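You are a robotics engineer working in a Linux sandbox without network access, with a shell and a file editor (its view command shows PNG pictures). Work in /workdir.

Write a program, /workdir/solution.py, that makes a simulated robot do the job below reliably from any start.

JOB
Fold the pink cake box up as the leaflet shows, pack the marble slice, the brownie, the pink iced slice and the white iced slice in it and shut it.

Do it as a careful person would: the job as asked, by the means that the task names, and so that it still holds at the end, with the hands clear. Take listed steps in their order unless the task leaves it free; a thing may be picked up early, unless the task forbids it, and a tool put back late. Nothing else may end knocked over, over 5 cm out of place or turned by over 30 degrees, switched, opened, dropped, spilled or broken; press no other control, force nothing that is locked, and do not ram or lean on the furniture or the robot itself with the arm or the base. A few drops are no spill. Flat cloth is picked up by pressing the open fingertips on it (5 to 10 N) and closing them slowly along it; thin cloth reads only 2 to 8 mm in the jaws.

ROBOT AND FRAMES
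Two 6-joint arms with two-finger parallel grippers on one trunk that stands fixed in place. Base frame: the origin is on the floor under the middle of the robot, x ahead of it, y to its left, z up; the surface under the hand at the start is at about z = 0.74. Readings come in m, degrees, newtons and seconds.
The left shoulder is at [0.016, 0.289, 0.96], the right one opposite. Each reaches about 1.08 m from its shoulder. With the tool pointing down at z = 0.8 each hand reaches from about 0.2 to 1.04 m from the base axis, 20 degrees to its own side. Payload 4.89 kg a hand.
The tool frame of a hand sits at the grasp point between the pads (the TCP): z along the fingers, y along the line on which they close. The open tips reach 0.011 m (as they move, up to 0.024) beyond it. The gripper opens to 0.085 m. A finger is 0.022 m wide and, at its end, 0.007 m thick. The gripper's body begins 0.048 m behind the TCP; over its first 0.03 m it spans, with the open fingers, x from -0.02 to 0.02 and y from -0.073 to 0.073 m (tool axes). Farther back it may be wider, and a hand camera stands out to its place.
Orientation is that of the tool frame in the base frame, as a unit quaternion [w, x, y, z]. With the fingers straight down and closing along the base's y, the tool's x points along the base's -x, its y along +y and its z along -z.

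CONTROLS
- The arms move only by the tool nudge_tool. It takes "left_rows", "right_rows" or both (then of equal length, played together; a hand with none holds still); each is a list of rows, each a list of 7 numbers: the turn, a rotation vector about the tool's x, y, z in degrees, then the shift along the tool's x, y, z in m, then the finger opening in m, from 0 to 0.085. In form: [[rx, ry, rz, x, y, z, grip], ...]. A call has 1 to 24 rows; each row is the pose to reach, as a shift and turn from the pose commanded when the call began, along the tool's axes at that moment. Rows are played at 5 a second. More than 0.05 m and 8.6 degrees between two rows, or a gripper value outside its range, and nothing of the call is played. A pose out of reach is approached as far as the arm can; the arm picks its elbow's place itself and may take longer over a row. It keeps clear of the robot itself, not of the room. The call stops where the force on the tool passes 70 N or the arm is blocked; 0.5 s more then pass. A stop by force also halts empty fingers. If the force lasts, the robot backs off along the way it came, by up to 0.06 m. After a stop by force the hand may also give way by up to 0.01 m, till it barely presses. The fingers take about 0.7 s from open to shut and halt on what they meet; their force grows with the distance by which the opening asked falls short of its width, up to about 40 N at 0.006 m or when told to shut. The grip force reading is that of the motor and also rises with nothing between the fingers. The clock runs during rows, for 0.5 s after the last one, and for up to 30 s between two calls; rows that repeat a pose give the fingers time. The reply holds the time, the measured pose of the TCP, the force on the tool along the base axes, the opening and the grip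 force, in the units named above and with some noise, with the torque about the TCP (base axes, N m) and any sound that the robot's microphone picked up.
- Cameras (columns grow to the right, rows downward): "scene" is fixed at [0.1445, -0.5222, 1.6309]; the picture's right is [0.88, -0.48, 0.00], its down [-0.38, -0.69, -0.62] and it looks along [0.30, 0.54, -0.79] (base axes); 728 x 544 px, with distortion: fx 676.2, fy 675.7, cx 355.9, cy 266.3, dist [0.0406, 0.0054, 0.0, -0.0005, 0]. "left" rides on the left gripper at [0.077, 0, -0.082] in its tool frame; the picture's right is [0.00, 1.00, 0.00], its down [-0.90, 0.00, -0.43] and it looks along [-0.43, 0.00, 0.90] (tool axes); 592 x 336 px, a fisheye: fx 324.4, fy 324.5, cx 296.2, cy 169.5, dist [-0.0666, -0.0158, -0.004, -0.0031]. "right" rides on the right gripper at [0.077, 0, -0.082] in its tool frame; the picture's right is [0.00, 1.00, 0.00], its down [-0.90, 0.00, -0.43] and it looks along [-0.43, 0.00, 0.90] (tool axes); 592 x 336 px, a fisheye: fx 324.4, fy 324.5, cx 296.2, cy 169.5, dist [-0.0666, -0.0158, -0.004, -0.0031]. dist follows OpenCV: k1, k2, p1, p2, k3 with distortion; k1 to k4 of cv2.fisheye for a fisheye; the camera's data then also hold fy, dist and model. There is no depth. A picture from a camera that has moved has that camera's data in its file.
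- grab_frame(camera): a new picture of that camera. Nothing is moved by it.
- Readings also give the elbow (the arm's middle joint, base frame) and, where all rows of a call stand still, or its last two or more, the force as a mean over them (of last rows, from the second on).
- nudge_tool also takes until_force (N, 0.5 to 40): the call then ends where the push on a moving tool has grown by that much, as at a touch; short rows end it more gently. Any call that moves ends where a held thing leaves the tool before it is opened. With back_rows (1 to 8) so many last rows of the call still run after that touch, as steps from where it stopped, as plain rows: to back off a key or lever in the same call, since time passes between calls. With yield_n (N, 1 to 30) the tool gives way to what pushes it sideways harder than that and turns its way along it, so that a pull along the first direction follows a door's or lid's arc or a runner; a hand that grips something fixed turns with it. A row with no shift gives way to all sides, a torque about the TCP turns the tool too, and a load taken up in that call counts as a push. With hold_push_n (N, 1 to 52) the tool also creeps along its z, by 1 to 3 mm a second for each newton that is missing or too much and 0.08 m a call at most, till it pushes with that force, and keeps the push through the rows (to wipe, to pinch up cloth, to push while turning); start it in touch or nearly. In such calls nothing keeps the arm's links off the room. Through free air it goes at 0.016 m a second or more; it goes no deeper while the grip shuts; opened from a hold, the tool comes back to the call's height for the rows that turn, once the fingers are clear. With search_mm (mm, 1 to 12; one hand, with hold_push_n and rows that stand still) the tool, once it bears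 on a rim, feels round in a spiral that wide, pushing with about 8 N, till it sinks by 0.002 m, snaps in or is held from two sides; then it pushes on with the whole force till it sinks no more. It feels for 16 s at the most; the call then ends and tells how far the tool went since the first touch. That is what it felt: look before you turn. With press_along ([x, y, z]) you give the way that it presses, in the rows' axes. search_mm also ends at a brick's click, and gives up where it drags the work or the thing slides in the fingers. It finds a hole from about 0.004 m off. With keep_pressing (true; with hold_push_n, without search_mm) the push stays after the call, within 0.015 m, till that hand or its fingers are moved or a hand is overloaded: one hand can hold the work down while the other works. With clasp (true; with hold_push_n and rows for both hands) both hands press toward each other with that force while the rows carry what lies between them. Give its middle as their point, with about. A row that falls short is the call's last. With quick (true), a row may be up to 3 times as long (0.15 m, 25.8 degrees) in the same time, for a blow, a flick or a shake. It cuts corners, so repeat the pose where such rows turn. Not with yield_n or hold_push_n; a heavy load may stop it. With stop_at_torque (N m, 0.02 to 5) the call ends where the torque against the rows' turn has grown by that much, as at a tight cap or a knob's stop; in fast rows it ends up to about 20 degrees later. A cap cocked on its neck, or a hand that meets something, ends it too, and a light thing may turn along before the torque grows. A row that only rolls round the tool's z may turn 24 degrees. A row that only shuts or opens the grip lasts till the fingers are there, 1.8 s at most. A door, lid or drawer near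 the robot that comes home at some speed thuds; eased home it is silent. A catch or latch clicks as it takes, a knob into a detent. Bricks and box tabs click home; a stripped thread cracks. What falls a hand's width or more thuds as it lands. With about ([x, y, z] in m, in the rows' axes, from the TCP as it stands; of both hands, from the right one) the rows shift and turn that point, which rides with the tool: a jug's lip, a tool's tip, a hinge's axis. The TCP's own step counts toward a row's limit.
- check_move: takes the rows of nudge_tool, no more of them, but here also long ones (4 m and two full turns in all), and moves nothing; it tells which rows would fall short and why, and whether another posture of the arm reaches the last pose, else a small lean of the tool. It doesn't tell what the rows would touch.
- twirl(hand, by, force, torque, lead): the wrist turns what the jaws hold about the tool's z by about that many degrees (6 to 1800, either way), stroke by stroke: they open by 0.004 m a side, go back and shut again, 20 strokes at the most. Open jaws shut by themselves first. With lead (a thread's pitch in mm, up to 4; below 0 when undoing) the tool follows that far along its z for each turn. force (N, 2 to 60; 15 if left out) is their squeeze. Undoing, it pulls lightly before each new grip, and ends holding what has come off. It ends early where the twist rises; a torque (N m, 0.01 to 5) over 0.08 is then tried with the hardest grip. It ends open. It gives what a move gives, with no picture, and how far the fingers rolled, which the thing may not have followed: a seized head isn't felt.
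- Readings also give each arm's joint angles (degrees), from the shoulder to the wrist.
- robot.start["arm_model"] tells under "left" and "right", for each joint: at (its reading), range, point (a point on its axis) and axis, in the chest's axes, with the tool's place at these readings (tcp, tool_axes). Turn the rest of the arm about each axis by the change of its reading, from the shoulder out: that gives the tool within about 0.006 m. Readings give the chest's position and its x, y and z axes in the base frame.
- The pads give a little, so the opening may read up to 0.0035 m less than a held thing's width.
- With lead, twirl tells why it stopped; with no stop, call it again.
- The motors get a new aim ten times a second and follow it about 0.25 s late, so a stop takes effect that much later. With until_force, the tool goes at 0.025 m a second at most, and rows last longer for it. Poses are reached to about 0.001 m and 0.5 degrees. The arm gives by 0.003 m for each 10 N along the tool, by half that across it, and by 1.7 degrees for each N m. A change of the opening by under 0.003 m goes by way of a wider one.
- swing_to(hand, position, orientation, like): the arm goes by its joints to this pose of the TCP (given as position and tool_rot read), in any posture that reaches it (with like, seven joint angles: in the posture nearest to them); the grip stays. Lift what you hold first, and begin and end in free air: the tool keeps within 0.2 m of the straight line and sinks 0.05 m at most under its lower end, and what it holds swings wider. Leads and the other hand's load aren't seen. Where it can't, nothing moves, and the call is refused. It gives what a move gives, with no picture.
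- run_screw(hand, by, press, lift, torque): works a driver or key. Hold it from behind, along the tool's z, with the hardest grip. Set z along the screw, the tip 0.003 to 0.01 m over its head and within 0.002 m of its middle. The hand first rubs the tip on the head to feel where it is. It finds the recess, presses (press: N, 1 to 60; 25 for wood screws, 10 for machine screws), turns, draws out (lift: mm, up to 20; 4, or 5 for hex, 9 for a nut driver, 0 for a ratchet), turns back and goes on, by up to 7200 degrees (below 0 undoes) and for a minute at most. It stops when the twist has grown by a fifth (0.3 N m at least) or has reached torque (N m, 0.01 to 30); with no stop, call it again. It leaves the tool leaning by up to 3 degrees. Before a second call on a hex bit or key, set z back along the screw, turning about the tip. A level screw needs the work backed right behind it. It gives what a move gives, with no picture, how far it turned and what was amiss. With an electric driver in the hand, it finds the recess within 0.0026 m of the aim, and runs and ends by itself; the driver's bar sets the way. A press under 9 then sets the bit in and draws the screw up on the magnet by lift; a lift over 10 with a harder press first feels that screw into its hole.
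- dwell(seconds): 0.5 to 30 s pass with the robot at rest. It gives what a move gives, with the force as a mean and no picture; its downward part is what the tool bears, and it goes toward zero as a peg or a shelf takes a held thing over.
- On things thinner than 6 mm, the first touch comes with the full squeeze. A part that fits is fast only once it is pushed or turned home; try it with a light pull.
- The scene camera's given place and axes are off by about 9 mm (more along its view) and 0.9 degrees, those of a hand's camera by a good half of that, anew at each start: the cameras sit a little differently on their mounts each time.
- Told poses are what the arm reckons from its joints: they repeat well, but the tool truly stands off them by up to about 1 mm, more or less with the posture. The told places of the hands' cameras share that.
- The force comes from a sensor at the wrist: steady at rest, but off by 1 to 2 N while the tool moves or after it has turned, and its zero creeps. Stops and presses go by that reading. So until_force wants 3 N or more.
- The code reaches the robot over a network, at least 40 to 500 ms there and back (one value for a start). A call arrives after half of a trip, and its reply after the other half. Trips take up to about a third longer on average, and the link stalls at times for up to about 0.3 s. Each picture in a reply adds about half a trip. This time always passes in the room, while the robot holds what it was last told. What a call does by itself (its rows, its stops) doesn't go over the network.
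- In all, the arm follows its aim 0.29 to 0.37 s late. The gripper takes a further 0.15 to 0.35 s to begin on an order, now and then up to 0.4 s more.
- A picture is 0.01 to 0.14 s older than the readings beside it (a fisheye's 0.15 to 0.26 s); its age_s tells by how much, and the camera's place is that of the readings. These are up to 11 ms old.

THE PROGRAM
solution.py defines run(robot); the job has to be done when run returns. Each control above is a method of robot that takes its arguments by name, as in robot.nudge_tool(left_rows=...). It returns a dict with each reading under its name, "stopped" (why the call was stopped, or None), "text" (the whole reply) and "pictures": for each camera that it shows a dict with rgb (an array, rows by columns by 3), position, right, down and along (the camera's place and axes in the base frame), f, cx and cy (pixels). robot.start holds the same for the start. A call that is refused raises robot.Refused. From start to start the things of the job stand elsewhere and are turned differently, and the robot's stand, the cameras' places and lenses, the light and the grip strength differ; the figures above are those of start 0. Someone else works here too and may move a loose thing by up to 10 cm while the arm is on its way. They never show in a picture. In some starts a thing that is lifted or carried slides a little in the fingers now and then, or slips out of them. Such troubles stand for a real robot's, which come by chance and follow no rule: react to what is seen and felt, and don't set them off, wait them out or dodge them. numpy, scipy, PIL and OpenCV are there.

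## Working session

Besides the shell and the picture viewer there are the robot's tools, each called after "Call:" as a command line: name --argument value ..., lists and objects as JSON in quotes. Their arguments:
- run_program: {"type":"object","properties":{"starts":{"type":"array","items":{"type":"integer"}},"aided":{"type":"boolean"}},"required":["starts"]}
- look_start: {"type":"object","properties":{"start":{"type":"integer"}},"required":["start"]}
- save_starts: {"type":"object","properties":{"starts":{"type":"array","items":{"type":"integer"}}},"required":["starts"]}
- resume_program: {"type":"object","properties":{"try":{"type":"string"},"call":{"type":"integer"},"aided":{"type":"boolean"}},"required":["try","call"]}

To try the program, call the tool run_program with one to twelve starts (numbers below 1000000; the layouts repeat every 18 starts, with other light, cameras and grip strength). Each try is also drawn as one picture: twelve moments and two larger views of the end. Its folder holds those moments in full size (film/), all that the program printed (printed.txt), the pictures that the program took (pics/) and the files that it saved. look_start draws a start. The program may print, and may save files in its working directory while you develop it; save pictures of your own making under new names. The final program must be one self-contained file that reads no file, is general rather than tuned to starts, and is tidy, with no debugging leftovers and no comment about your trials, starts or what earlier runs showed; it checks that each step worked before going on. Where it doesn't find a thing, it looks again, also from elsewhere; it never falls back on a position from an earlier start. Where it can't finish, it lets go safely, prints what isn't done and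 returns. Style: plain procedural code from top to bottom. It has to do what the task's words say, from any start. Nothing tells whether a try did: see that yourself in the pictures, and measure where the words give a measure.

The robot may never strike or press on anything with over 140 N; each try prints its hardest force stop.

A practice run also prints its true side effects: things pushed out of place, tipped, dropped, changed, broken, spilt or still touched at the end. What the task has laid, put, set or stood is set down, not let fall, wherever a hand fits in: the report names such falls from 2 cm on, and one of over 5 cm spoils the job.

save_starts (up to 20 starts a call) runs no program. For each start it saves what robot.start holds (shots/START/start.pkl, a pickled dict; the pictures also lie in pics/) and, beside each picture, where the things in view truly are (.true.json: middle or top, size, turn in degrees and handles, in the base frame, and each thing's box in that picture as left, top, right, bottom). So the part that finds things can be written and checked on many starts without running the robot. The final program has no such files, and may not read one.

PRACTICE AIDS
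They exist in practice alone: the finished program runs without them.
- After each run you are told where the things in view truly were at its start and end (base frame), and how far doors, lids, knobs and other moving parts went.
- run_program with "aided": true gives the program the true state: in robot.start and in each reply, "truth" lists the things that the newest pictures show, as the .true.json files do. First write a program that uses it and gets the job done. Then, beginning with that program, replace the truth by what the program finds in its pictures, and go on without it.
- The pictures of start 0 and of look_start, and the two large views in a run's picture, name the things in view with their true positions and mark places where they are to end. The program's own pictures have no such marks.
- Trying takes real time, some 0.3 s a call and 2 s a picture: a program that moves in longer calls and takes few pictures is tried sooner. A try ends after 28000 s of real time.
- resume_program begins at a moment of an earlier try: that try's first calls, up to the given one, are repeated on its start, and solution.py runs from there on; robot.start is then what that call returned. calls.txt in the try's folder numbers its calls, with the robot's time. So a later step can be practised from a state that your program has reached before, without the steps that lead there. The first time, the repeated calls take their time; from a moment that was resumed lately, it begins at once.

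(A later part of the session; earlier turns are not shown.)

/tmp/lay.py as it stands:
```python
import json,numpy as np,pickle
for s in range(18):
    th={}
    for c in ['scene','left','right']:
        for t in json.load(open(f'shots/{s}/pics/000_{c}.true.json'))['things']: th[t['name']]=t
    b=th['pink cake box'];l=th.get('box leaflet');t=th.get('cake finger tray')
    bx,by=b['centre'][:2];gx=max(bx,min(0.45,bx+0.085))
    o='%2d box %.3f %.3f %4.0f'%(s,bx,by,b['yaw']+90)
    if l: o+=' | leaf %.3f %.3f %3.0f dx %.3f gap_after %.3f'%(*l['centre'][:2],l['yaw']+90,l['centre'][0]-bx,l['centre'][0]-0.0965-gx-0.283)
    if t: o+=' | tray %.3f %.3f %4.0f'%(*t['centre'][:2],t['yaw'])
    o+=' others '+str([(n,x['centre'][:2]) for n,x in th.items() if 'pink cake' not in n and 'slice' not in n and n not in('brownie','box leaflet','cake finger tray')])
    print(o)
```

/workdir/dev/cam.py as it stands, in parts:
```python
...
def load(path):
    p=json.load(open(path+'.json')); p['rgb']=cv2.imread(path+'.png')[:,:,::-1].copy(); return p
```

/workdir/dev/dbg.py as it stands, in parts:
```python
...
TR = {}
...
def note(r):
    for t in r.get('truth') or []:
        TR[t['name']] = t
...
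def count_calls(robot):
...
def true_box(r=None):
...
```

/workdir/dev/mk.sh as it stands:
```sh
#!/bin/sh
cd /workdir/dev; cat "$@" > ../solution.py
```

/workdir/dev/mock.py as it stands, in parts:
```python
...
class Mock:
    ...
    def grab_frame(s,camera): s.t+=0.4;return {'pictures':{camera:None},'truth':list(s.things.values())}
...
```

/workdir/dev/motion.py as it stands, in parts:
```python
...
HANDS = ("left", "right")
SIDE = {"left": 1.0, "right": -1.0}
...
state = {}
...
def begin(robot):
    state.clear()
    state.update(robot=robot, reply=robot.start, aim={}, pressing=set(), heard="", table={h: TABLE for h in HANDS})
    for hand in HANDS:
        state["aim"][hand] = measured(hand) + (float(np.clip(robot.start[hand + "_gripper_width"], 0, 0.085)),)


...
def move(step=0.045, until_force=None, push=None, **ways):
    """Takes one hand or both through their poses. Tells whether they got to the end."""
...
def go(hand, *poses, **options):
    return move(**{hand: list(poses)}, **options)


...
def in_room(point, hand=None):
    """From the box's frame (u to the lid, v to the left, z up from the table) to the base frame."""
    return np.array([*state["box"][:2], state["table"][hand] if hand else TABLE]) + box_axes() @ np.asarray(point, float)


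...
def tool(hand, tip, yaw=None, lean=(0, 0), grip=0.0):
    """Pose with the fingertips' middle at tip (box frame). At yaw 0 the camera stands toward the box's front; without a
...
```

```bash
cd /workdir; cat dev/fold1.py; cat dev/fold2.py
```

```text
# The blank, in the box's frame.
HALF_DEPTH, HALF_WIDTH, WALL = 0.0645, 0.096, 0.052
EAR_HINGE, EAR = 0.0625, 0.057
WALL_TOP, INNER_WALL = 0.0045, 0.0505
LID, LID_HALF_WIDTH, WING, FLAP = 0.1223, 0.0925, 0.0445, 0.044


def peel(hand, hinge, out, length, face, yaw=None):
    """Raises a flat panel by friction: the fingertip is pushed against its edge and follows the edge's arc."""
    hinge, out = np.array([*hinge, 0.0]), np.array([*out, 0.0])
    lean = -out[:2] * 1.5
    beside = hinge + out * (length + face + 0.005)
    go(hand, *way_over(hand, tool(hand, beside + UP * 0.003, yaw, lean)))
    go(hand, tool(hand, beside - UP * 0.003, yaw, lean), step=0.001, until_force=3.5)
    show('table')
    go(hand, shifted(state["aim"][hand], -UP * 0.0003))
    press(hand, -out, 10)
    show('edge')
    start, radius = state["aim"][hand], length - 0.0035
    go(hand, *[shifted(start, box_axes() @ (out * radius * (cos(a) - 1) + UP * radius * sin(a)))
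               for a in (3, 7, 12, 20, 28, 36, 45)])
    show('peeled')
    hinge = hinge + out * ((in_box(start[0] + start[1][:, 2] * tip_reach(0)) - hinge) @ out - radius - face)
    clear = hinge + out * (length + face + 0.012)
    go(hand, tool(hand, clear + UP * 0.032, yaw), tool(hand, clear + UP * 0.004, yaw))
    show('left at')
    return hinge[:2]


def crease(hand, hinge, out, length, angle, seconds, yaw=None, start=20):
    """Pushes a raised panel over to angle with the fingers' narrow side, holds it there and lets it back."""
    hinge, out = np.array([*hinge, 0.0]), np.array([*out, 0.0])

    def at(a):
        if a <= 90:
            reach, height = length * cos(a), max(0.004, length * sin(a) - 0.012 + 0.005 * a / 90)
        else:
            reach, height = (length - 0.007) * cos(a), (length - 0.007) * sin(a) + 0.002 * sin(a - 90)
        return tool(hand, hinge + out * (reach + TIP_HALF_WIDTH) + UP * height, yaw)

    go(hand, *[at(a) for a in np.linspace(start - 5, angle, int((angle - start) / 11) + 2)])
    show('creased')
    wait(seconds)
    go(hand, *[at(a) for a in np.linspace(angle, 70, 5)[1:]], raised(at(60), length + 0.023))


def fold_side(hand):
    s = SIDE[hand]
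    hinge = peel(hand, (0.0, s * HALF_WIDTH), (0, s), WALL, TIP_HALF_WIDTH)
    crease(hand, hinge, (0, s), WALL, 142, 6)


def fold_ear(hand, end, angle=154, seconds=1):
    """Swings an ear in, past its place, and lets it back. end: 1 at the back, -1 at the front. The finger slides up on
    the way, which keeps the ear's tip off the floor."""
    s = SIDE[hand]

    def at(a, height):
        hinge = np.array([end * EAR_HINGE, s * (HALF_WIDTH + np.interp(a, (90, 150), (0.003, 0.009))), height])
        along, outer = np.array([end * cos(a), -s * sin(a), 0]), np.array([end * sin(a), s * cos(a), 0])
        radius = np.interp(a, (0, 90, 150), (0.048, 0.036, 0.038))
        return tool(hand, hinge + along * radius + outer * (TIP_HALF_WIDTH * abs(cos(a)) + 0.016 * abs(sin(a))))

    go(hand, *way_over(hand, at(-18, 0.022), 0.08), *[at(a, np.interp(a, (30, 105), (0.022, 0.036))) for a in np.linspace(0, 75, 6)])
    show('ear')
    go(hand, *[at(a, np.interp(a, (30, 105), (0.022, 0.036))) for a in np.linspace(90, angle, 5)])
    show('ear')
    wait(seconds)
    go(hand, *[at(a, 0.037) for a in np.linspace(angle, 60, 7)[1:]], raised(at(60, 0.037), 0.08))


def right_side_up(hand):
    """Nudges a side upright again."""
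    s = SIDE[hand]
    outside, upright = (tool(hand, (0, s * (HALF_WIDTH + TIP_HALF_WIDTH + gap), 0.036)) for gap in (0.03, 0.002))
    go(hand, *way_over(hand, outside, 0.08), upright, upright)
    show('nudged')
    go(hand, outside, raised(outside, 0.08))


def slide_blank(goal):
    """Both hands press on the flat blank and carry it along the table."""
    spots = {"left": (0.185, 0.112), "right": (-0.015, -0.12)}
    move(**{hand: way_over(hand, pressing_pose(hand, spots[hand], gap=0.002), 0.1) for hand in HANDS})
    move(push=14, **{hand: [state["aim"][hand]] * 5 for hand in HANDS})
    show('pressed')
    start, ways = state["box"].copy(), {hand: [] for hand in HANDS}
    steps = int(np.clip((np.hypot(*(goal - start)[:2]) + abs(goal[2] - start[2]) * 0.003) / 0.006, 1, 24))
    for k in range(1, steps + 1):
        state["box"] = start + (goal - start) * k / steps
        for hand in HANDS:
            place, rot, grip = pressing_pose(hand, spots[hand])
            ways[hand].append((np.array([*place[:2], state["aim"][hand][0][2]]), rot, grip))
    move(push=14, **ways)
    show('slid')
    move(**{hand: [raised(state["aim"][hand], 0.02), raised(state["aim"][hand], 0.1)] for hand in HANDS})


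def hold(hand, spot, lean, yaw=None):
    pose = pressing_pose(hand, spot, yaw, lean, 0.001)
    go(hand, *way_over(hand, shifted(pose, UP * 0.012)), pose)
    press_down(hand)


def rest_pose(hand):
    return tool(hand, (0.0, SIDE[hand] * 0.17, 0.11))


def swap_hold(hand, spot, lean, yaw=None):
    """The other hand lets go and stands aside while this one takes over the hold."""
    other = OTHER[hand]
    pose = pressing_pose(hand, spot, yaw, lean, 0.001)
    away = way_over(other, rest_pose(other))
    move(**{other: away, hand: [raised(state["aim"][hand], 0.09)] * 4 + way_over(hand, shifted(pose, UP * 0.012))[1:] + [pose]})
    press_down(hand)


def roll_front(hand):
    """Raises the front wall by its inner wall, rolls that over the ears and pinches it home."""
    peel(hand, (-HALF_DEPTH - WALL - WALL_TOP / 2, 0.0), (-1, 0), INNER_WALL + WALL_TOP / 2, TIP_HALF_WIDTH, 180)

    def way(angle):
        return np.array([-cos(angle), 0, sin(angle)])

    def on_inner_wall(wall, bend, distance):
        return (np.array([-HALF_DEPTH, 0, CARD / 2]) + way(wall) * WALL + way(wall + bend / 2) * WALL_TOP
                + way(wall + bend) * distance + way(wall + bend - 90) * CARD / 2)

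    def leading_finger(spot, normal, spin, lean, grip):
        """The finger that is to go inside stands over spot, with its nearest corner in the plane there."""
        axes = box_axes().T @ tool(hand, spot, 180 - spin, (lean, 0))[1]
        stand_off = TIP_HALF_WIDTH * abs(axes[:, 0] @ normal) + PAD / 2 * abs(axes[:, 1] @ normal)
        return tool(hand, spot + normal * stand_off + axes[:, 1] * (grip + PAD) / 2, 180 - spin, (lean, 0), grip)

    def on_edge(wall, bend):
        edge = on_inner_wall(wall, bend, INNER_WALL)
        return leading_finger(np.array([edge[0], 0, max(0.002, edge[2] - 0.007)]), way(0), 0, 0, 0.05)

    def on_face(wall, bend, distance, spin=90, lean=0, grip=0.05):
        return leading_finger(on_inner_wall(wall, bend, distance), way(wall + bend - 90), spin, lean, grip)

    go(hand, *[shifted(on_edge(0, 0), box_axes() @ way(0) * 0.008)] * 4)
    go(hand, *[on_edge(*a) for a in ((0, 5), (0, 17), (1, 28), (4, 39), (9, 49), (16, 58), (25, 65))])
    show('curl')
    go(hand, *[on_face(*a) for a in ((32, 69, 0.041, 0), (40, 73, 0.038, 0), (47, 77, 0.037, 15))])
    show('face')
    go(hand, *[on_face(*a) for a in ((54, 80, 0.037, 45, -3), (61, 83, 0.037, 70, -6), (68, 86, 0.037, 90, -9))])
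    show('turned')
    go(hand, *[on_face(*a) for a in ((76, 89, 0.037, 90, -12), (83, 93, 0.037, 90, -12))])
    show('over')
    go(hand, *[on_face(*a) for a in ((86, 100, 0.037, 90, -12), (87, 107, 0.037, 90, -9, 0.044))] * 1)
    show('backed')
    for bend, lean, grip in ((120, -5, 0.037), (135, 0, 0.030), (150, 0, 0.0225), (165, 0, 0.0145)):
        go(hand, *[on_face(89, bend, 0.034 + PAD / 2 * cos(bend - 90), 90, lean, grip)] * 2)
        show('down')
    shut = tool(hand, (-HALF_DEPTH + WALL_TOP / 2, 0, 0.018))
    go(hand, *[shut] * 4)
    show('shut')
    go(hand, *[(shut[0], shut[1], 0.03)] * 4)
    show('open')
    go(hand, raised(state['aim'][hand], 0.1))


LID_HINGE = HALF_DEPTH + WALL
FLAP_HINGE = LID_HINGE + LID


def fold_wing(hand, angle=170, seconds=5):
    s = SIDE[hand]
    hinge = peel(hand, (0.196, s * LID_HALF_WIDTH), (0, s), WING, TIP_HALF_WIDTH)
    crease(hand, hinge, (0, s), WING, angle, seconds)


def fold_flap(hand, angle=124, seconds=2):
    hinge = peel(hand, (FLAP_HINGE, SIDE[hand] * 0.03), (1, 0), FLAP, TIP_HALF_WIDTH, 0)
    crease(hand, hinge, (1, 0), FLAP, angle, seconds, 0)


def swung(pose, hinge, degrees, hand):
    """The pose turned toward the box's front about a crease that runs along v through hinge (u, z)."""
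    pivot, rot = in_room((hinge[0], 0, hinge[1]), hand), turn(box_axes()[:, 1], -degrees)
    return pivot + rot @ (pose[0] - pivot), rot @ pose[1], pose[2]


def gripping(pose, grip):
    return pose[0], pose[1], grip


def raise_back(hand, wing=100):
    """Takes a wing and swings the back wall up by it."""
    s = SIDE[hand]
    up_wing = np.array([0, s * cos(wing), sin(wing)])
    rot = box_axes() @ turn((1, 0, 0), s * (wing - 90)) @ turn((0, 1, 0), 25) @ np.diag([1.0, -1.0, -1.0])
    pinch = (in_room(np.array([0.183, s * LID_HALF_WIDTH, CARD / 2]) + up_wing * 0.02, hand) - rot[:, 2] * tip_reach(0), rot, 0.0)
    ready = gripping(pinch, 0.026)
    go(hand, *way_over(hand, shifted(ready, -rot[:, 2] * 0.045)), ready, *[pinch] * 4)
    show('pinched')
    arc = [swung(pinch, (HALF_DEPTH, CARD / 2), a, hand) for a in np.linspace(0, 90, 13)]
    go(hand, *arc[1:7])
    show('half')
    go(hand, *arc[7:])
    show('up')
    wait(5)
    last = gripping(arc[7], 0.026)
    go(hand, *arc[11:6:-1], *[last] * 4)
    show('open')
    go(hand, shifted(last, -last[1][:, 2] * 0.05))


def hold_front(hand, force=20):
    """Pins the box down by the outer edge of its front wall's top, out of the way of the lid."""
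    spot = (-HALF_DEPTH - 0.0055, SIDE[hand] * 0.045, WALL + CARD + 0.002)
    pose = tool(hand, spot, 0, (-22, SIDE[hand] * 12))
    go(hand, *way_over(hand, shifted(pose, UP * 0.012), 0.1), pose)
    press_down(hand, force)


def hold_front_top(hand):
    pose = shifted(pressing_pose(hand, (-HALF_DEPTH + WALL_TOP / 2 - 0.002, SIDE[hand] * 0.05), None, (-15, SIDE[hand] * 22)), UP * (WALL + 0.003))
    go(hand, *way_over(hand, shifted(pose, UP * 0.012), 0.1), pose)
    press_down(hand, 30)


def shut_lid(hand):
    s = SIDE[hand]

    def way(slope):
        return np.array([cos(slope), 0, sin(slope)])

    def corner(back, lid):
        return np.array([HALF_DEPTH, s * 0.03, CARD / 2]) + way(back) * WALL + way(back + lid) * LID

    def behind(back):
        return tool(hand, corner(back, 0) + (TIP_HALF_WIDTH + 0.001, 0, -0.012), 0)

    def on_lid(back, lid, distance, lean, spin=90, grip=0.0):
        """The rear fingertip's foremost edge touches the lid so far below the flap's crease."""
        normal = way(back + lid - 90)
        spot = corner(back, lid) - way(back + lid) * distance + normal * CARD / 2
        axes = box_axes().T @ tool(hand, spot, -s * spin, (lean, 0))[1]
        if grip:
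            return tool(hand, spot + way(180 - lean) * grip / 2, None, (lean, 0), grip)
        edge = TIP_HALF_WIDTH * cos(spin) + PAD * sin(spin)
        return tool(hand, spot + normal * edge * abs(sin(180 - back - lid - lean)) - way(back + lid) * edge * cos(180 - back - lid - lean), -s * spin, (lean, 0))

    def tucking(back, lid, flap, grip=0.048, distance=0.024):
        rear = np.sqrt(grip ** 2 - (distance * sin(flap)) ** 2) - distance * cos(flap)
        lean = 180 - back - lid - np.degrees(np.arcsin(distance * sin(flap) / grip))
        return on_lid(back, lid, rear, lean, 90, grip)

    go(hand, *way_over(hand, behind(28), 0.2))
    go(hand, *[behind(back) for back in (36, 45, 54, 63, 72, 81, 90)]); show('vertical')
    go(hand, *[on_lid(90, lid, 0.012, lid * 0.8, 0) for lid in (9, 18, 27, 36, 43, 50)]); show('50', 'scene')
    go(hand, *[on_lid(90, 50, 0.012, 40, spin) for spin in (30, 60, 90)]); show('spun')
    go(hand, *[on_lid(90, 50, 0.028, 38, 90, 0.048)] * 3); show('opened', 'scene')
    go(hand, *[tucking(*a) for a in ((89, 52, 55), (88, 54, 72), (87, 57, 85))], step=0.01); show('85', 'scene')
    go(hand, *[tucking(*a) for a in ((86, 61, 96), (86, 65, 102), (86, 70, 102))], step=0.01); show('102', 'scene')
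    go(hand, tucking(86, 78, 101), step=0.006); show('in', 'scene')
    go(hand, *[on_lid(87, 77, 0.046, lean, 90, 0.06) for lean in (-12, -6, 0, 6, 12)]); show('let go', 'scene')
    go(hand, *[on_lid(*a, 0.046, 15, 90, 0.06) for a in ((88, 82), (89, 87), (90, 92))], step=0.004); show('shut', 'scene')
    wait(3)
    go(hand, raised(state['aim'][hand], 0.12)); show('off', 'scene')
```

```bash
cd /workdir; cat dev/dbg.py; cat dev/m2.py; cat dev/m3.py; cat dev/m4.py; cat dev/cam.py
```

```text
import time, pickle
TR = {}
ONLY = []
HIDE = set()
def note(r):
    for t in r.get('truth') or []:
        TR[t['name']] = t
def short(n): return n.replace('pink cake box ', '')
def tag(t):
    state['robot'].tag = t
    if not type(state['robot']).__name__=='Mock': print('==', t, 'call', CALLS[0])
CALLS=[0]
def count_calls(robot):
    class Wrap:
        def __getattr__(s, k):
            f = getattr(robot, k)
            if k in ('nudge_tool', 'dwell', 'grab_frame'):
                def g(**a):
                    CALLS[0] += 1
                    return f(**a)
                return g
            return f
    return robot if type(robot).__name__=='Mock' else Wrap()
def show(name, pic=None):
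    if type(state['robot']).__name__=='Mock': return
    r = state['reply']
    tr = (state['robot'].grab_frame(camera=pic) if pic else r).get('truth') or []
    note({'truth': tr})
    s = '%d %s t=%.0f%s' % (CALLS[0], name, r['clock'], ' STOP' if r['stopped'] else '')
    for h in ONLY or HANDS:
        p, R = measured(h); g = r[h + '_gripper_width']
        f = box_axes().T @ np.array(r[h + '_ft_force'])
        s += ' %s%s F%s g%.0f' % (h[0].upper(), np.round(in_box(p + R[:, 2] * tip_reach(g)) * 1000, 1).tolist(), np.round(f).astype(int).tolist(), g * 1000)
    s = s.replace(', ', ',')
    extra = [l for l in state['heard'].replace('clock:', '\nclock:').split('\n') if l and not l.startswith(('clock', 'left', 'right', 'chest', 'truth', 'stops so far')) and 'as was asked' not in l]
    state['heard'] = ''
    ab = lambda n: ''.join(w[0] for w in short(n).split()) if short(n) != 'lid' else 'lid'
    s += ' | ' + ' '.join('%s=%.0f' % (ab(t['name']), t['now']) for t in sorted(tr, key=lambda t: t['name']) if 'now' in t and abs(t['now']) > 0.8 and ab(t['name']) not in HIDE)
    s += ' | ' + ' '.join('box%s %.0f tilt%.0f' % (np.round(in_box(np.array(t['centre'])) * 1000).astype(int).tolist(), t['yaw'] + 90 - state['box'][2], t['tilt']) for t in tr if t['name'] == 'pink cake box')
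    print(s, [e[:90] for e in extra[:2]] or '')
def true_box(r=None):
    r = r or state['reply']; note(r)
    th = {short(t['name']): t for t in r.get('truth') or []}
    t = TR['pink cake box']
    M = {'pink cake box': (0, 0), 'left side': (0, .096), 'right side': (0, -.096), 'front wall': (-.0645, 0), 'back wall': (.0645, 0)}
    if abs(th.get('back wall', {'now': 9})['now']) < 1:
        M['lid'] = (0.1167, 0)
        if abs(th.get('lid', {'now': 9})['now']) < 1: M.update({'lid flap': (0.239, 0), 'left lid wing': (.178, .0925), 'right lid wing': (.178, -.0925)})
    A = np.array([M[n] for n in M if n in th]); B = np.array([th[n].get('pivot', th[n]['centre'])[:2] for n in M if n in th])
    if len(A) < 3:
        state['box'] = np.array([*t['centre'][:2], t['yaw'] + 90]); return
    a, b = A - A.mean(0), B - B.mean(0)
    yaw = np.degrees(np.arctan2((a[:, 0] * b[:, 1] - a[:, 1] * b[:, 0]).sum(), (a * b).sum()))
    yaw = np.clip(yaw, t['yaw'] + 89.5, t['yaw'] + 90.5)
    state['box'] = np.array([*(B.mean(0) - turn(UP, yaw)[:2, :2] @ A.mean(0)), yaw])
def resume(robot, box, grips=(0.0, 0.0)):
    begin(count_calls(robot)); state['box'] = np.array(box, float)
    for h, g in zip(HANDS, grips):
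        a = state['aim'][h]; state['aim'][h] = (a[0], a[1], g)
        if np.linalg.norm(state['reply'][h + '_ft_force']) > 8: state['aim'][h] = unloaded(h, state['aim'][h])
def run(robot):
    begin(count_calls(robot)); true_box(); b=state['box']; goal=np.array([max(b[0],min(0.45,b[0]+0.085)),b[1]+0.04,0])
    for k in range(3):
        if np.abs((state['box']-goal)/[0.015,0.015,4]).max()>1: tag('slide'); slide_blank(goal); show('s','left'); true_box()
    tag('right side'); swap_hold('left',(0.0,0.04),(0,25)); fold_side('right'); show('side')
    tag('left side'); swap_hold('right',(0.0,-0.04),(0,-25)); fold_side('left'); show('side','left'); ONLY[:]=['left']
    tag('left ears'); fold_ear('left',-1); show('e','left'); fold_ear('left',1); show('e','left'); right_side_up('left'); show('e','left'); ONLY[:]=['right']
    tag('right ears'); swap_hold('left',(0.0,0.04),(0,25)); fold_ear('right',-1); show('e','right'); fold_ear('right',1); show('e','right'); right_side_up('right'); show('e','right')
def run(robot):
    resume(robot,[0.453,0.164,-1.5]); HIDE.update(['lfe','rfe','ls','rs','fw','iw','rbe','llw','rlw']); ONLY[:]=['right']
    fold_flap('right'); hold_front_top('left'); raise_back('right')
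    go('left',raised(state['aim']['left'],0.08),raised(rest_pose('left'),0.19))
    state['box']=np.array([0.4512,0.1645,-1.6])
    hold_front('right'); show('held','scene'); ONLY[:]=['left']
    shut_lid('left')
    go('right',raised(state['aim']['right'],0.1)); wait(10); show('end','scene')
def run(robot):
    begin(count_calls(robot)); out=[]
    def snap(name,cam):
        r=state['robot'].grab_frame(camera=cam); note(r)
        if type(robot).__name__!='Mock': out.append((name,cam,r['pictures'][cam]))
    note(robot.start); state['box']=np.zeros(3)
    park={'left':tool('left',(0.5,0.36,0.28),grip=0.085),'right':tool('right',(0.45,-0.245,0.28),grip=0.085)}
    move(left=[tool('left',(0.5,0.24,0.3),grip=0.085)],right=[park['right']])
    snap('first','left'); snap('tray','right')
    true_box({'truth':list(TR.values())}); box=state['box'].copy(); mid=in_room((0.055,0,0)); state['box']=np.array([*mid[:2],0])
    for h in HANDS:
        s=SIDE[h]
        for k,(spot,yaw) in enumerate((((0,s*0.04,0.28),-90*s),((0.07,0,0.2),0),((0,-s*0.02,0.17),70*s))):
            go(h,tool(h,spot,yaw,grip=0.085)); snap('cal%d'%k,h)
        go(h,tool(h,(0,s*0.1,0.25),0,grip=0.085),park[h])
    if type(robot).__name__!='Mock': pickle.dump((out,box,TR),open('survey.pkl','wb'))
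import numpy as np, cv2, pickle, json
def project(pic, P):
    P=np.asarray(P,float); d=P-np.array(pic['position'])
    x=d@np.array(pic['right']); y=d@np.array(pic['down']); z=d@np.array(pic['along'])
    k=pic['dist']
    if pic['model']=='fisheye':
        r=np.hypot(x,y)+1e-12; t=np.arctan2(r,z); t2=t*t
        td=t*(1+t2*(k[0]+t2*(k[1]+t2*(k[2]+t2*k[3]))))
        td=np.where(t>1.25,10,td)
        a,b=x/r*td,y/r*td
    else:
        x=x/z;y=y/z;r2=x*x+y*y;f=1+r2*(k[0]+r2*(k[1]+r2*k[4]))
        a=x*f+2*k[2]*x*y+k[3]*(r2+2*x*x); b=y*f+k[2]*(r2+2*y*y)+2*k[3]*x*y
    return np.stack([pic['f']*a+pic['cx'],pic['fy']*b+pic['cy']],-1)
def ortho(pic,c,yaw,z,ur,vr,res):
    a=np.radians(yaw);u=np.array([np.cos(a),np.sin(a),0]);v=np.array([-u[1],u[0],0])
    U,V=np.meshgrid(np.arange(ur[0],ur[1],res),np.arange(vr[1],vr[0],-res))
    P=np.array([c[0],c[1],z])+U[...,None]*u+V[...,None]*v
    px=project(pic,P).astype(np.float32)
    return cv2.remap(pic['rgb'],px[...,0],px[...,1],cv2.INTER_CUBIC)
def load(path):
    p=json.load(open(path+'.json')); p['rgb']=cv2.imread(path+'.png')[:,:,::-1].copy(); return p
```

```bash
cd /workdir; cat dev/mock.py dev/mockrun.py; cat dev/lay.py; python3 dev/lay.py 2>/dev/null | head -40
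```

```text
"""Offline stand-in for the robot: follows the rows by inverse kinematics and records clearances."""
import numpy as np, pickle, json
from scipy.spatial.transform import Rotation as Rot
CH=np.array([0,0,0.96])
def fk(m,q):
    R=np.eye(3);t=np.zeros(3);pts=[];axs=[]
    for i in range(7):
        p=np.array(m['point'][i]);a=np.array(m['axis'][i])
        pts.append(R@p+t+CH);axs.append(R@a)
        if i==2: continue
        Q=Rot.from_rotvec(a/np.linalg.norm(a)*np.radians(q[i]-m['at'][i])).as_matrix()
        t=R@(p-Q@p)+t;R=R@Q
    T=Rot.from_matrix(np.array(m['tool_axes']).T).as_matrix()
    return R@np.array(m['tcp'])+t+CH,R@T,np.array(pts),np.array(axs)
IDX=[0,1,3,4,5,6]
def ik(m,q,p,R):
    q=np.array(q,float);rg=np.array(m['range'])
    for it in range(30):
        P,Q,pts,axs=fk(m,q)
        e=np.r_[p-P,Rot.from_matrix(R@Q.T).as_rotvec()]
        if np.abs(e).max()<2e-4: break
        J=np.array([np.r_[np.cross(axs[i],P-pts[i]),axs[i]] for i in IDX]).T
        d=np.degrees(J.T@np.linalg.solve(J@J.T+1e-5*np.eye(6),e))
        q[IDX]+=d*min(1,15/np.abs(d).max());q=np.clip(q,rg[:,0],rg[:,1])
    return q,np.linalg.norm(e[:3]),np.degrees(np.linalg.norm(e[3:]))
def capsules(m,q,g):
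    P,R,pts,axs=fk(m,q);T=lambda x,y,z:P+R@[x,y,z];C={}
    tip=0.024-0.013*(g/0.085)**2.5
    for s in (1,-1):
        for x in (0.005,-0.005):
            C['finger%d%g'%(s,x)]=(T(x,s*(g/2+0.006),tip-0.008),T(x,s*(g/2+0.006),tip-0.04),0.0075)
            C['link%d%g'%(s,x)]=(T(1.5*x,s*(0.018+g/2),tip-0.052),T(1.5*x,s*(0.053+g/8),tip-0.094),0.012)
    C['body']=(T(0,0,-0.11),T(0,0,-0.27),0.041)
    C['palm']=(T(0,-0.015,-0.075),T(0,0.015,-0.075),0.026)
    C['cam']=(T(0.08,0,-0.10),T(0.045,0,-0.115),0.024)
    C['knob']=(T(-0.043,0,-0.095),T(-0.043,0,-0.118),0.018)
    w2=P-R[:,2]*0.242; d=(pts[5]-w2)/np.linalg.norm(pts[5]-w2)
    C['w2']=(w2,pts[5]+d*0.025,0.043)
    l=(pts[5]-pts[4])/np.linalg.norm(pts[5]-pts[4])
    C['w1']=(pts[5],pts[4]-l*0.02,0.043)
    C['fore']=(pts[3],pts[4],0.047)
    C['elbow']=(pts[3],pts[3]+l*0.15,0.062)
    C['upper']=(pts[1],pts[3]+l*0.131,0.057)
    C['shoulder']=(pts[0],pts[1]+l*0.02,0.062)
    C['base']=(pts[0]+[0,0,-0.16],pts[0]+[0,0,0.02],0.072)
    return C
def spheres(C):
    c=[];r=[];n=[]
    for k,(a,b,rad) in C.items():
        N=int(np.linalg.norm(b-a)/(rad*0.6))+2
        for t in np.linspace(0,1,N): c.append(a+(b-a)*t);r.append(rad);n.append(k)
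    return np.array(c),np.array(r),n
class Mock:
    class Refused(Exception): pass
    def __init__(s,start):
        d=pickle.load(open(f'/workdir/shots/{start}/start.pkl','rb'))
        th={}
        for c in ['scene','left','right']:
            for t in json.load(open(f'/workdir/shots/{start}/pics/000_{c}.true.json'))['things']: th[t['name']]=t
        d['truth']=list(th.values()); s.things=th
        s.start=d;s.m=d['arm_model'];s.q={h:np.array(s.m[h]['at']) for h in s.m};s.g={h:0.085 for h in s.m}
        s.cmd={h:fk(s.m[h],s.q[h])[:2] for h in s.m};s.t=0;s.tag='';s.log={};s.calls=0;s.obst=None
        for h in s.m: d.update(s.reply(None))
    def reply(s,stopped):
        r={'stopped':stopped,'text':'click','clock':s.t,'pictures':{},'truth':list(s.things.values())}
        for h in s.m:
            p,R=s.cmd[h];x,y,z,w=Rot.from_matrix(R).as_quat()
            r.update({h+"_position":list(p),h+'_tool_rot':[w,x,y,z],h+'_gripper_width':s.g[h],h+'_ft_force':[0,0,0],h+'_mean force':[0,0,0],h+'_grip_force':20,h+'_joint angles':list(s.q[h])})
        if stopped is None and s.calls==0: r.pop('pictures')
        return r
    def rec(s,k,v,info):
        L=s.log.setdefault(s.tag,{})
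        if k not in L or v<L[k][0]: L[k]=(v,info)
    def check(s):
        A=spheres(capsules(s.m['left'],s.q['left'],s.g['left']));B=spheres(capsules(s.m['right'],s.q['right'],s.g['right']))
        D=np.linalg.norm(A[0][:,None]-B[0][None],axis=2)-A[1][:,None]-B[1][None]
        i,j=np.unravel_index(D.argmin(),D.shape);s.rec('arms',D[i,j]*1000,A[2][i]+'/'+B[2][j])
        for h,X in (('left',A),('right',B)):
            far=np.array([n in('base','shoulder','upper') for n in X[2]]);near=np.array([n not in('base','shoulder','upper','elbow','fore') for n in X[2]])
            D=np.linalg.norm(X[0][far][:,None]-X[0][near][None],axis=2)-X[1][far][:,None]-X[1][near][None]
            s.rec('self',D.min()*1000,h)
            nf=np.array([not n.startswith(('finger','base')) for n in X[2]])
            z=(X[0][:,2]-X[1]-0.74)[nf];s.rec('table',z.min()*1000,h+np.array(X[2])[nf][z.argmin()])
            D=np.linalg.norm(np.maximum(X[0][near][:,[0,2]]-[0.16,0.80],0),axis=1)-X[1][near];s.rec('stand',D.min()*1000,h)
            rg=np.array(s.m[h]['range'])[IDX];q=s.q[h][IDX];mg=np.minimum(q-rg[:,0],rg[:,1]-q);s.rec('joint',mg.min(),h+str(IDX[mg.argmin()]+1))
            s.rec('sing',min(abs(q[4]),180-abs(q[4])),h)
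            if 'box leaflet' in s.things:
                t=s.things['box leaflet'];a=np.radians(t['yaw']+90);d=X[0]-[t['centre'][0],t['centre'][1],0.74]
                u=d[:,0]*np.cos(a)+d[:,1]*np.sin(a);v=-d[:,0]*np.sin(a)+d[:,1]*np.cos(a)
                e=np.array([0.193,0.265]);k=np.clip(((u+0.0965)*e[0]+d[:,2]*e[1])/(e@e),0,1)
                D=np.sqrt((u+0.0965-k*e[0])**2+(d[:,2]-k*e[1])**2+np.maximum(np.abs(v)-0.21,0)**2)-X[1];s.rec('leaflet',D.min()*1000,h+X[2][D.argmin()])
            if s.obst is not None:
                O=s.obst()
                if len(O):
                    D=(np.linalg.norm(X[0][nf][:,None]-O[None],axis=2)-X[1][nf][:,None]).min(1);s.rec('box',D.min()*1000,h+np.array(X[2])[nf][D.argmin()])
    def nudge_tool(s,left_rows=None,right_rows=None,until_force=None,quick=False,**k):
        s.calls+=1;rows={h:r for h,r in (('left',left_rows),('right',right_rows)) if r};n=len(list(rows.values())[0]);assert n<=24
        c0=dict(s.cmd);stop=None
        if until_force: n=max(1,int(n*0.65));stop='the force on the tool changed by as much as was asked'
        for i in range(n):
            for h,r in rows.items():
                p=c0[h][0]+c0[h][1]@r[i][3:6];R=c0[h][1]@Rot.from_rotvec(np.radians(r[i][:3])).as_matrix()
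                rv=np.degrees(Rot.from_matrix(s.cmd[h][1].T@R).as_rotvec());lim=3 if quick else 1
                assert np.linalg.norm(p-s.cmd[h][0])<=0.05*lim and np.linalg.norm(rv)<=(24 if np.hypot(*rv[:2])<1e-3 and np.linalg.norm(p-s.cmd[h][0])<1e-6 else 8.6*lim),(s.tag,i,h,p-s.cmd[h][0],rv)
                assert 0<=r[i][6]<=0.085
                s.cmd[h]=(p,R);s.g[h]=r[i][6];s.q[h],e,a=ik(s.m[h],s.q[h],p,R);s.rec('reach',-max(e*1000,a),h)
            s.check()
        s.t+=n*0.2+0.95;r=s.reply(stop)
        if k.get('hold_push_n') and 'press_along' in k:
            for h in rows: r[h+'_ft_force']=list(-s.cmd[h][1]@k['press_along']*k['hold_push_n']); r[h+'_position']=list(s.cmd[h][0]+s.cmd[h][1]@(np.array([.00015,.00015,.0003])*-np.array(k['press_along'])*k['hold_push_n']))
        return r
    def dwell(s,seconds): s.calls+=1;s.t+=seconds+0.9;return s.reply(None)
    def grab_frame(s,camera): s.t+=0.4;return {'pictures':{camera:None},'truth':list(s.things.values())}
    def report(s,lim={'arms':25,'self':25,'table':15,'stand':20,'joint':5,'sing':15,'leaflet':20,'reach':-1,'box':5}):
        out=[]
        for tag,L in s.log.items():
            bad=['%s %.0f (%s)'%(k,v,i) for k,(v,i) in L.items() if v<lim[k]]
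            if bad: out.append('[%s: %s]'%(tag,', '.join(bad)))
        return ' '.join(out)
import sys, runpy, mock
for s in map(int,sys.argv[1:]) if len(sys.argv)>1 else range(18):
    G=runpy.run_path('/workdir/solution.py'); r=mock.Mock(s); G['run'](r); print(s,'t=%.0f calls=%d'%(r.t,r.calls),r.report(),flush=True)
import json,numpy as np,matplotlib
```

View /workdir/start0/pics/000_scene.png

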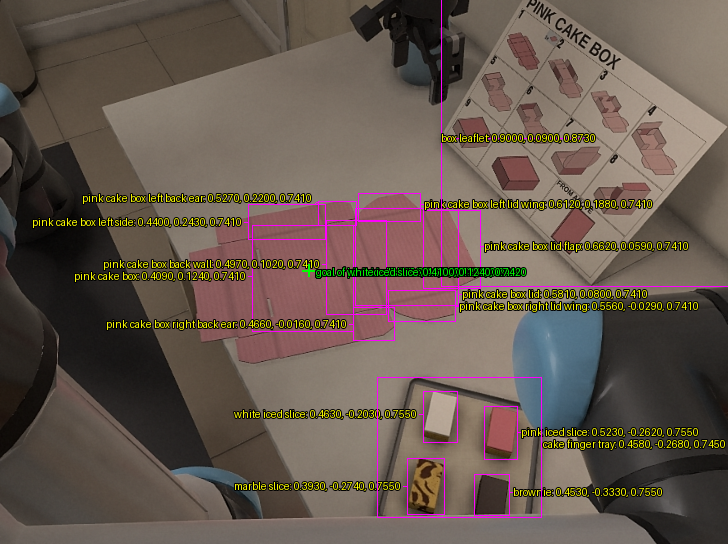

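```bash
cd /workdir/dev; python3 - <<'E'
import json
for s in range(18):
    th={}
    for c in ['scene','left','right']:
        for t in json.load(open(f'/workdir/shots/{s}/pics/000_{c}.true.json'))['things']: th[t['name']]=t
    import pickle
    d=pickle.load(open(f'/workdir/shots/{s}/start.pkl','rb'))
    f=lambda n:(th[n]['centre'][:2]+[th[n]['yaw']]) if n in th else None
    print(s,'box',f('pink cake box'),'tray',f('cake finger tray'),'leaf',f('box leaflet'),'L',[round(x,2) for x in d['left_position']],'R',[round(x,2) for x in d['right_position']], [n for n in th if 'box' not in n and 'slice' not in n and n not in('brownie','cake finger tray')])
E
cat /workdir/shots/0/pics/000_right.true.json | head -c 1500
```

```text
0 box [0.409, 0.124, -104.0] tray [0.458, -0.268, -45.0] leaf [0.9, 0.09, -88.0] L [0.59, 0.1, 1.08] R [0.48, -0.45, 1.03] []
1 box [0.379, 0.143, -96.0] tray None leaf [0.864, 0.229, -86.0] L [0.69, 0.29, 0.98] R [0.66, -0.36, 1.08] ['blue stoneware crock']
2 box [0.513, 0.165, -90.0] tray None leaf None L [0.54, 0.13, 1.05] R [0.55, -0.29, 1.07] []
3 box [0.478, 0.266, -61.0] tray [0.516, -0.171, 162.0] leaf [0.945, 0.286, -91.0] L [0.64, 0.26, 1.04] R [0.65, -0.32, 1.01] []
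4 box [0.373, 0.196, -64.0] tray [0.433, -0.119, -91.0] leaf [0.851, 0.223, -90.0] L [0.62, 0.22, 1.06] R [0.54, -0.15, 1.07] []
5 box [0.349, 0.169, -83.0] tray [0.396, -0.137, -110.0] leaf [0.86, 0.248, -86.0] L [0.57, 0.19, 1.04] R [0.65, -0.28, 0.96] []
6 box [0.376, 0.255, -106.0] tray None leaf [0.852, 0.284, -87.0] L [0.62, 0.23, 0.97] R [0.68, -0.26, 0.98] []
7 box [0.508, 0.181, -91.0] tray None leaf None L [0.56, 0.2, 1.07] R [0.65, -0.32, 1.01] []
8 box [0.362, 0.046, -112.0] tray None leaf [0.867, 0.113, -91.0] L [0.56, -0.01, 0.97] R [0.6, -0.52, 1.07] []
9 box [0.443, 0.207, -77.0] tray [0.499, -0.101, 154.0] leaf None L [0.53, 0.18, 1.04] R [0.58, -0.22, 1.06] []
10 box [0.462, 0.215, -75.0] tray [0.514, -0.114, 20.0] leaf [0.96, 0.156, -91.0] L [0.66, 0.24, 1.03] R [0.67, -0.28, 0.99] []
11 box [0.389, 0.154, -95.0] tray None leaf [0.868, 0.216, -91.0] L [0.6, 0.15, 0.99] R [0.63, -0.28, 1.06] []
12 box [0.431, 0.224, -107.0] tray [0.428, -0.215, 88.0] leaf [0.9, 0.174, -92.0] L [0.62, 0.2, 1.01] R [0.56, -0.36, 1.01] []
13 box [0.45, 0.186, -93.0] tray [0.527, -0.14, -12.0] leaf None L [0.62, 0.22, 1.0] R [0.63, -0.33, 1.01] []
14 box [0.436, 0.069, -73.0] tray None leaf None L [0.55, 0.09, 1.01] R [0.58, -0.43, 1.02] []
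15 box [0.398, 0.171, -89.0] tray [0.411, -0.127, 171.0] leaf [0.915, 0.165, -89.0] L [0.66, 0.27, 1.08] R [0.62, -0.3, 1.08] []
16 box [0.357, 0.141, -58.0] tray [0.37, -0.234, -115.0] leaf [0.851, 0.223, -92.0] L [0.54, 0.15, 1.04] R [0.65, -0.28, 0.96] []
17 box [0.43, 0.182, -115.0] tray None leaf None L [0.54, 0.17, 1.04] R [0.59, -0.25, 1.06] []
{"time_s": 0.0, "things": [{"name": "pink cake box", "centre": [0.409, 0.124, 0.741], "size": [0.192, 0.129, 0.002], "yaw": -104.0, "tilt": 0, "foot_top_z": [0.74, 0.742], "box": [549, 19, 616, 140]}, {"name": "marble slice", "centre": [0.393, -0.274, 0.755], "size": [0.034, 0.06, 0.023], "yaw": -45.0, "tilt": 0, "foot_top_z": [0.744, 0.767], "box": [414, -3, 474, 61]}, {"name": "pink cake box inside", "top": [0.41, 0.124, 0.742], "size": [0.166, 0.096], "yaw": -104.0}, {"name": "brownie", "centre": [0.453, -0.333, 0.755], "size": [0.034, 0.06, 0.023], "yaw": -45.0, "tilt": 0, "foot_top_z": [0.744, 0.767], "box": [367, 43, 426, 106]}, {"name": "pink iced slice", "centre": [0.523, -0.262, 0.755], "size": [0.034, 0.06, 0.023], "yaw": -45.0, "tilt": 0, "foot_top_z": [0.744, 0.767], "box": [418, 105, 468, 162]}, {"name": "white iced slice", "centre": [0.463, -0.203, 0.755], "size": [0.034, 0.06, 0.023], "yaw": -45.0, "tilt": 0, "foot_top_z": [0.744, 0.767], "box": [462, 62, 510, 121]}, {"name": "pink cake box lid", "centre": [0.581, 0.08, 0.741], "moves": "turns", "axis": [-0.25, -0.97, 0.0], "pivot": [0.522, 0.095, 0.741], "now": -0.0, "shut_open": [90.0, 0.0], "box": [537, 123, 594, 211]}, {"name": "cake finger tray", "centre": [0.458, -0.268, 0.745], "size": [0.19, 0.21, 0.011], "yaw": -45.0, "tilt": 0, "foot_top_z": [0.74, 0.751], "box": [328, -40, 525, 182]}, {"name": "pink cake box lid flap", "centre": [0.662, 0.059, 0.741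], "handles": [[0.676, 0.056, 0.741]], "moves": "tur
```

```bash
cd /workdir/dev; cat > m4.py <<'E'
def run(robot):
    begin(count_calls(robot)); out=[]
    def snap(name,cam):
        r=state['robot'].grab_frame(camera=cam); note(r)
        if type(robot).__name__!='Mock': out.append((name,cam,r['pictures'][cam]))
    note(robot.start); state['box']=np.zeros(3)
    tray=tool('right',(0.45,-0.245,0.28),grip=0.085)
    move(left=[tool('left',(0.5,0.24,0.3),grip=0.085)],right=[tray])
    snap('first','left'); snap('tray','right')
    true_box({'truth':list(TR.values())}); box=state['box'].copy(); mid=in_room((0.055,0,0)); state['box']=np.array([*mid[:2],0])
    park={h:tool(h,(0.0,SIDE[h]*0.33,0.28),grip=0.085) for h in HANDS}
    for h in HANDS:
        s=SIDE[h]
        for k,(spot,yaw) in enumerate((((0,s*0.04,0.28),-90*s),((0.07,0,0.2),0),((0,-s*0.02,0.17),70*s))):
            go(h,tool(h,spot,yaw,grip=0.085)); snap('cal%d'%k,h)
        go(h,tool(h,(0,s*0.1,0.25),0,grip=0.085),park[h])
    if type(robot).__name__!='Mock': pickle.dump((out,box,TR),open('survey.pkl','wb'))
E
./mk.sh motion.py dbg.py m4.py; python3 mockrun.py
```

```text
0 t=32 calls=9 
1 t=32 calls=9 
2 t=32 calls=9 
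3 t=33 calls=9 
4 t=32 calls=9 
5 t=32 calls=9 
6 t=32 calls=9 
7 t=32 calls=9 
8 t=32 calls=9 
9 t=32 calls=9 
10 t=32 calls=9 
11 t=32 calls=9 
12 t=32 calls=9 
13 t=32 calls=9 
14 t=32 calls=9 
15 t=32 calls=9 
16 t=32 calls=9 
17 t=32 calls=9 
```

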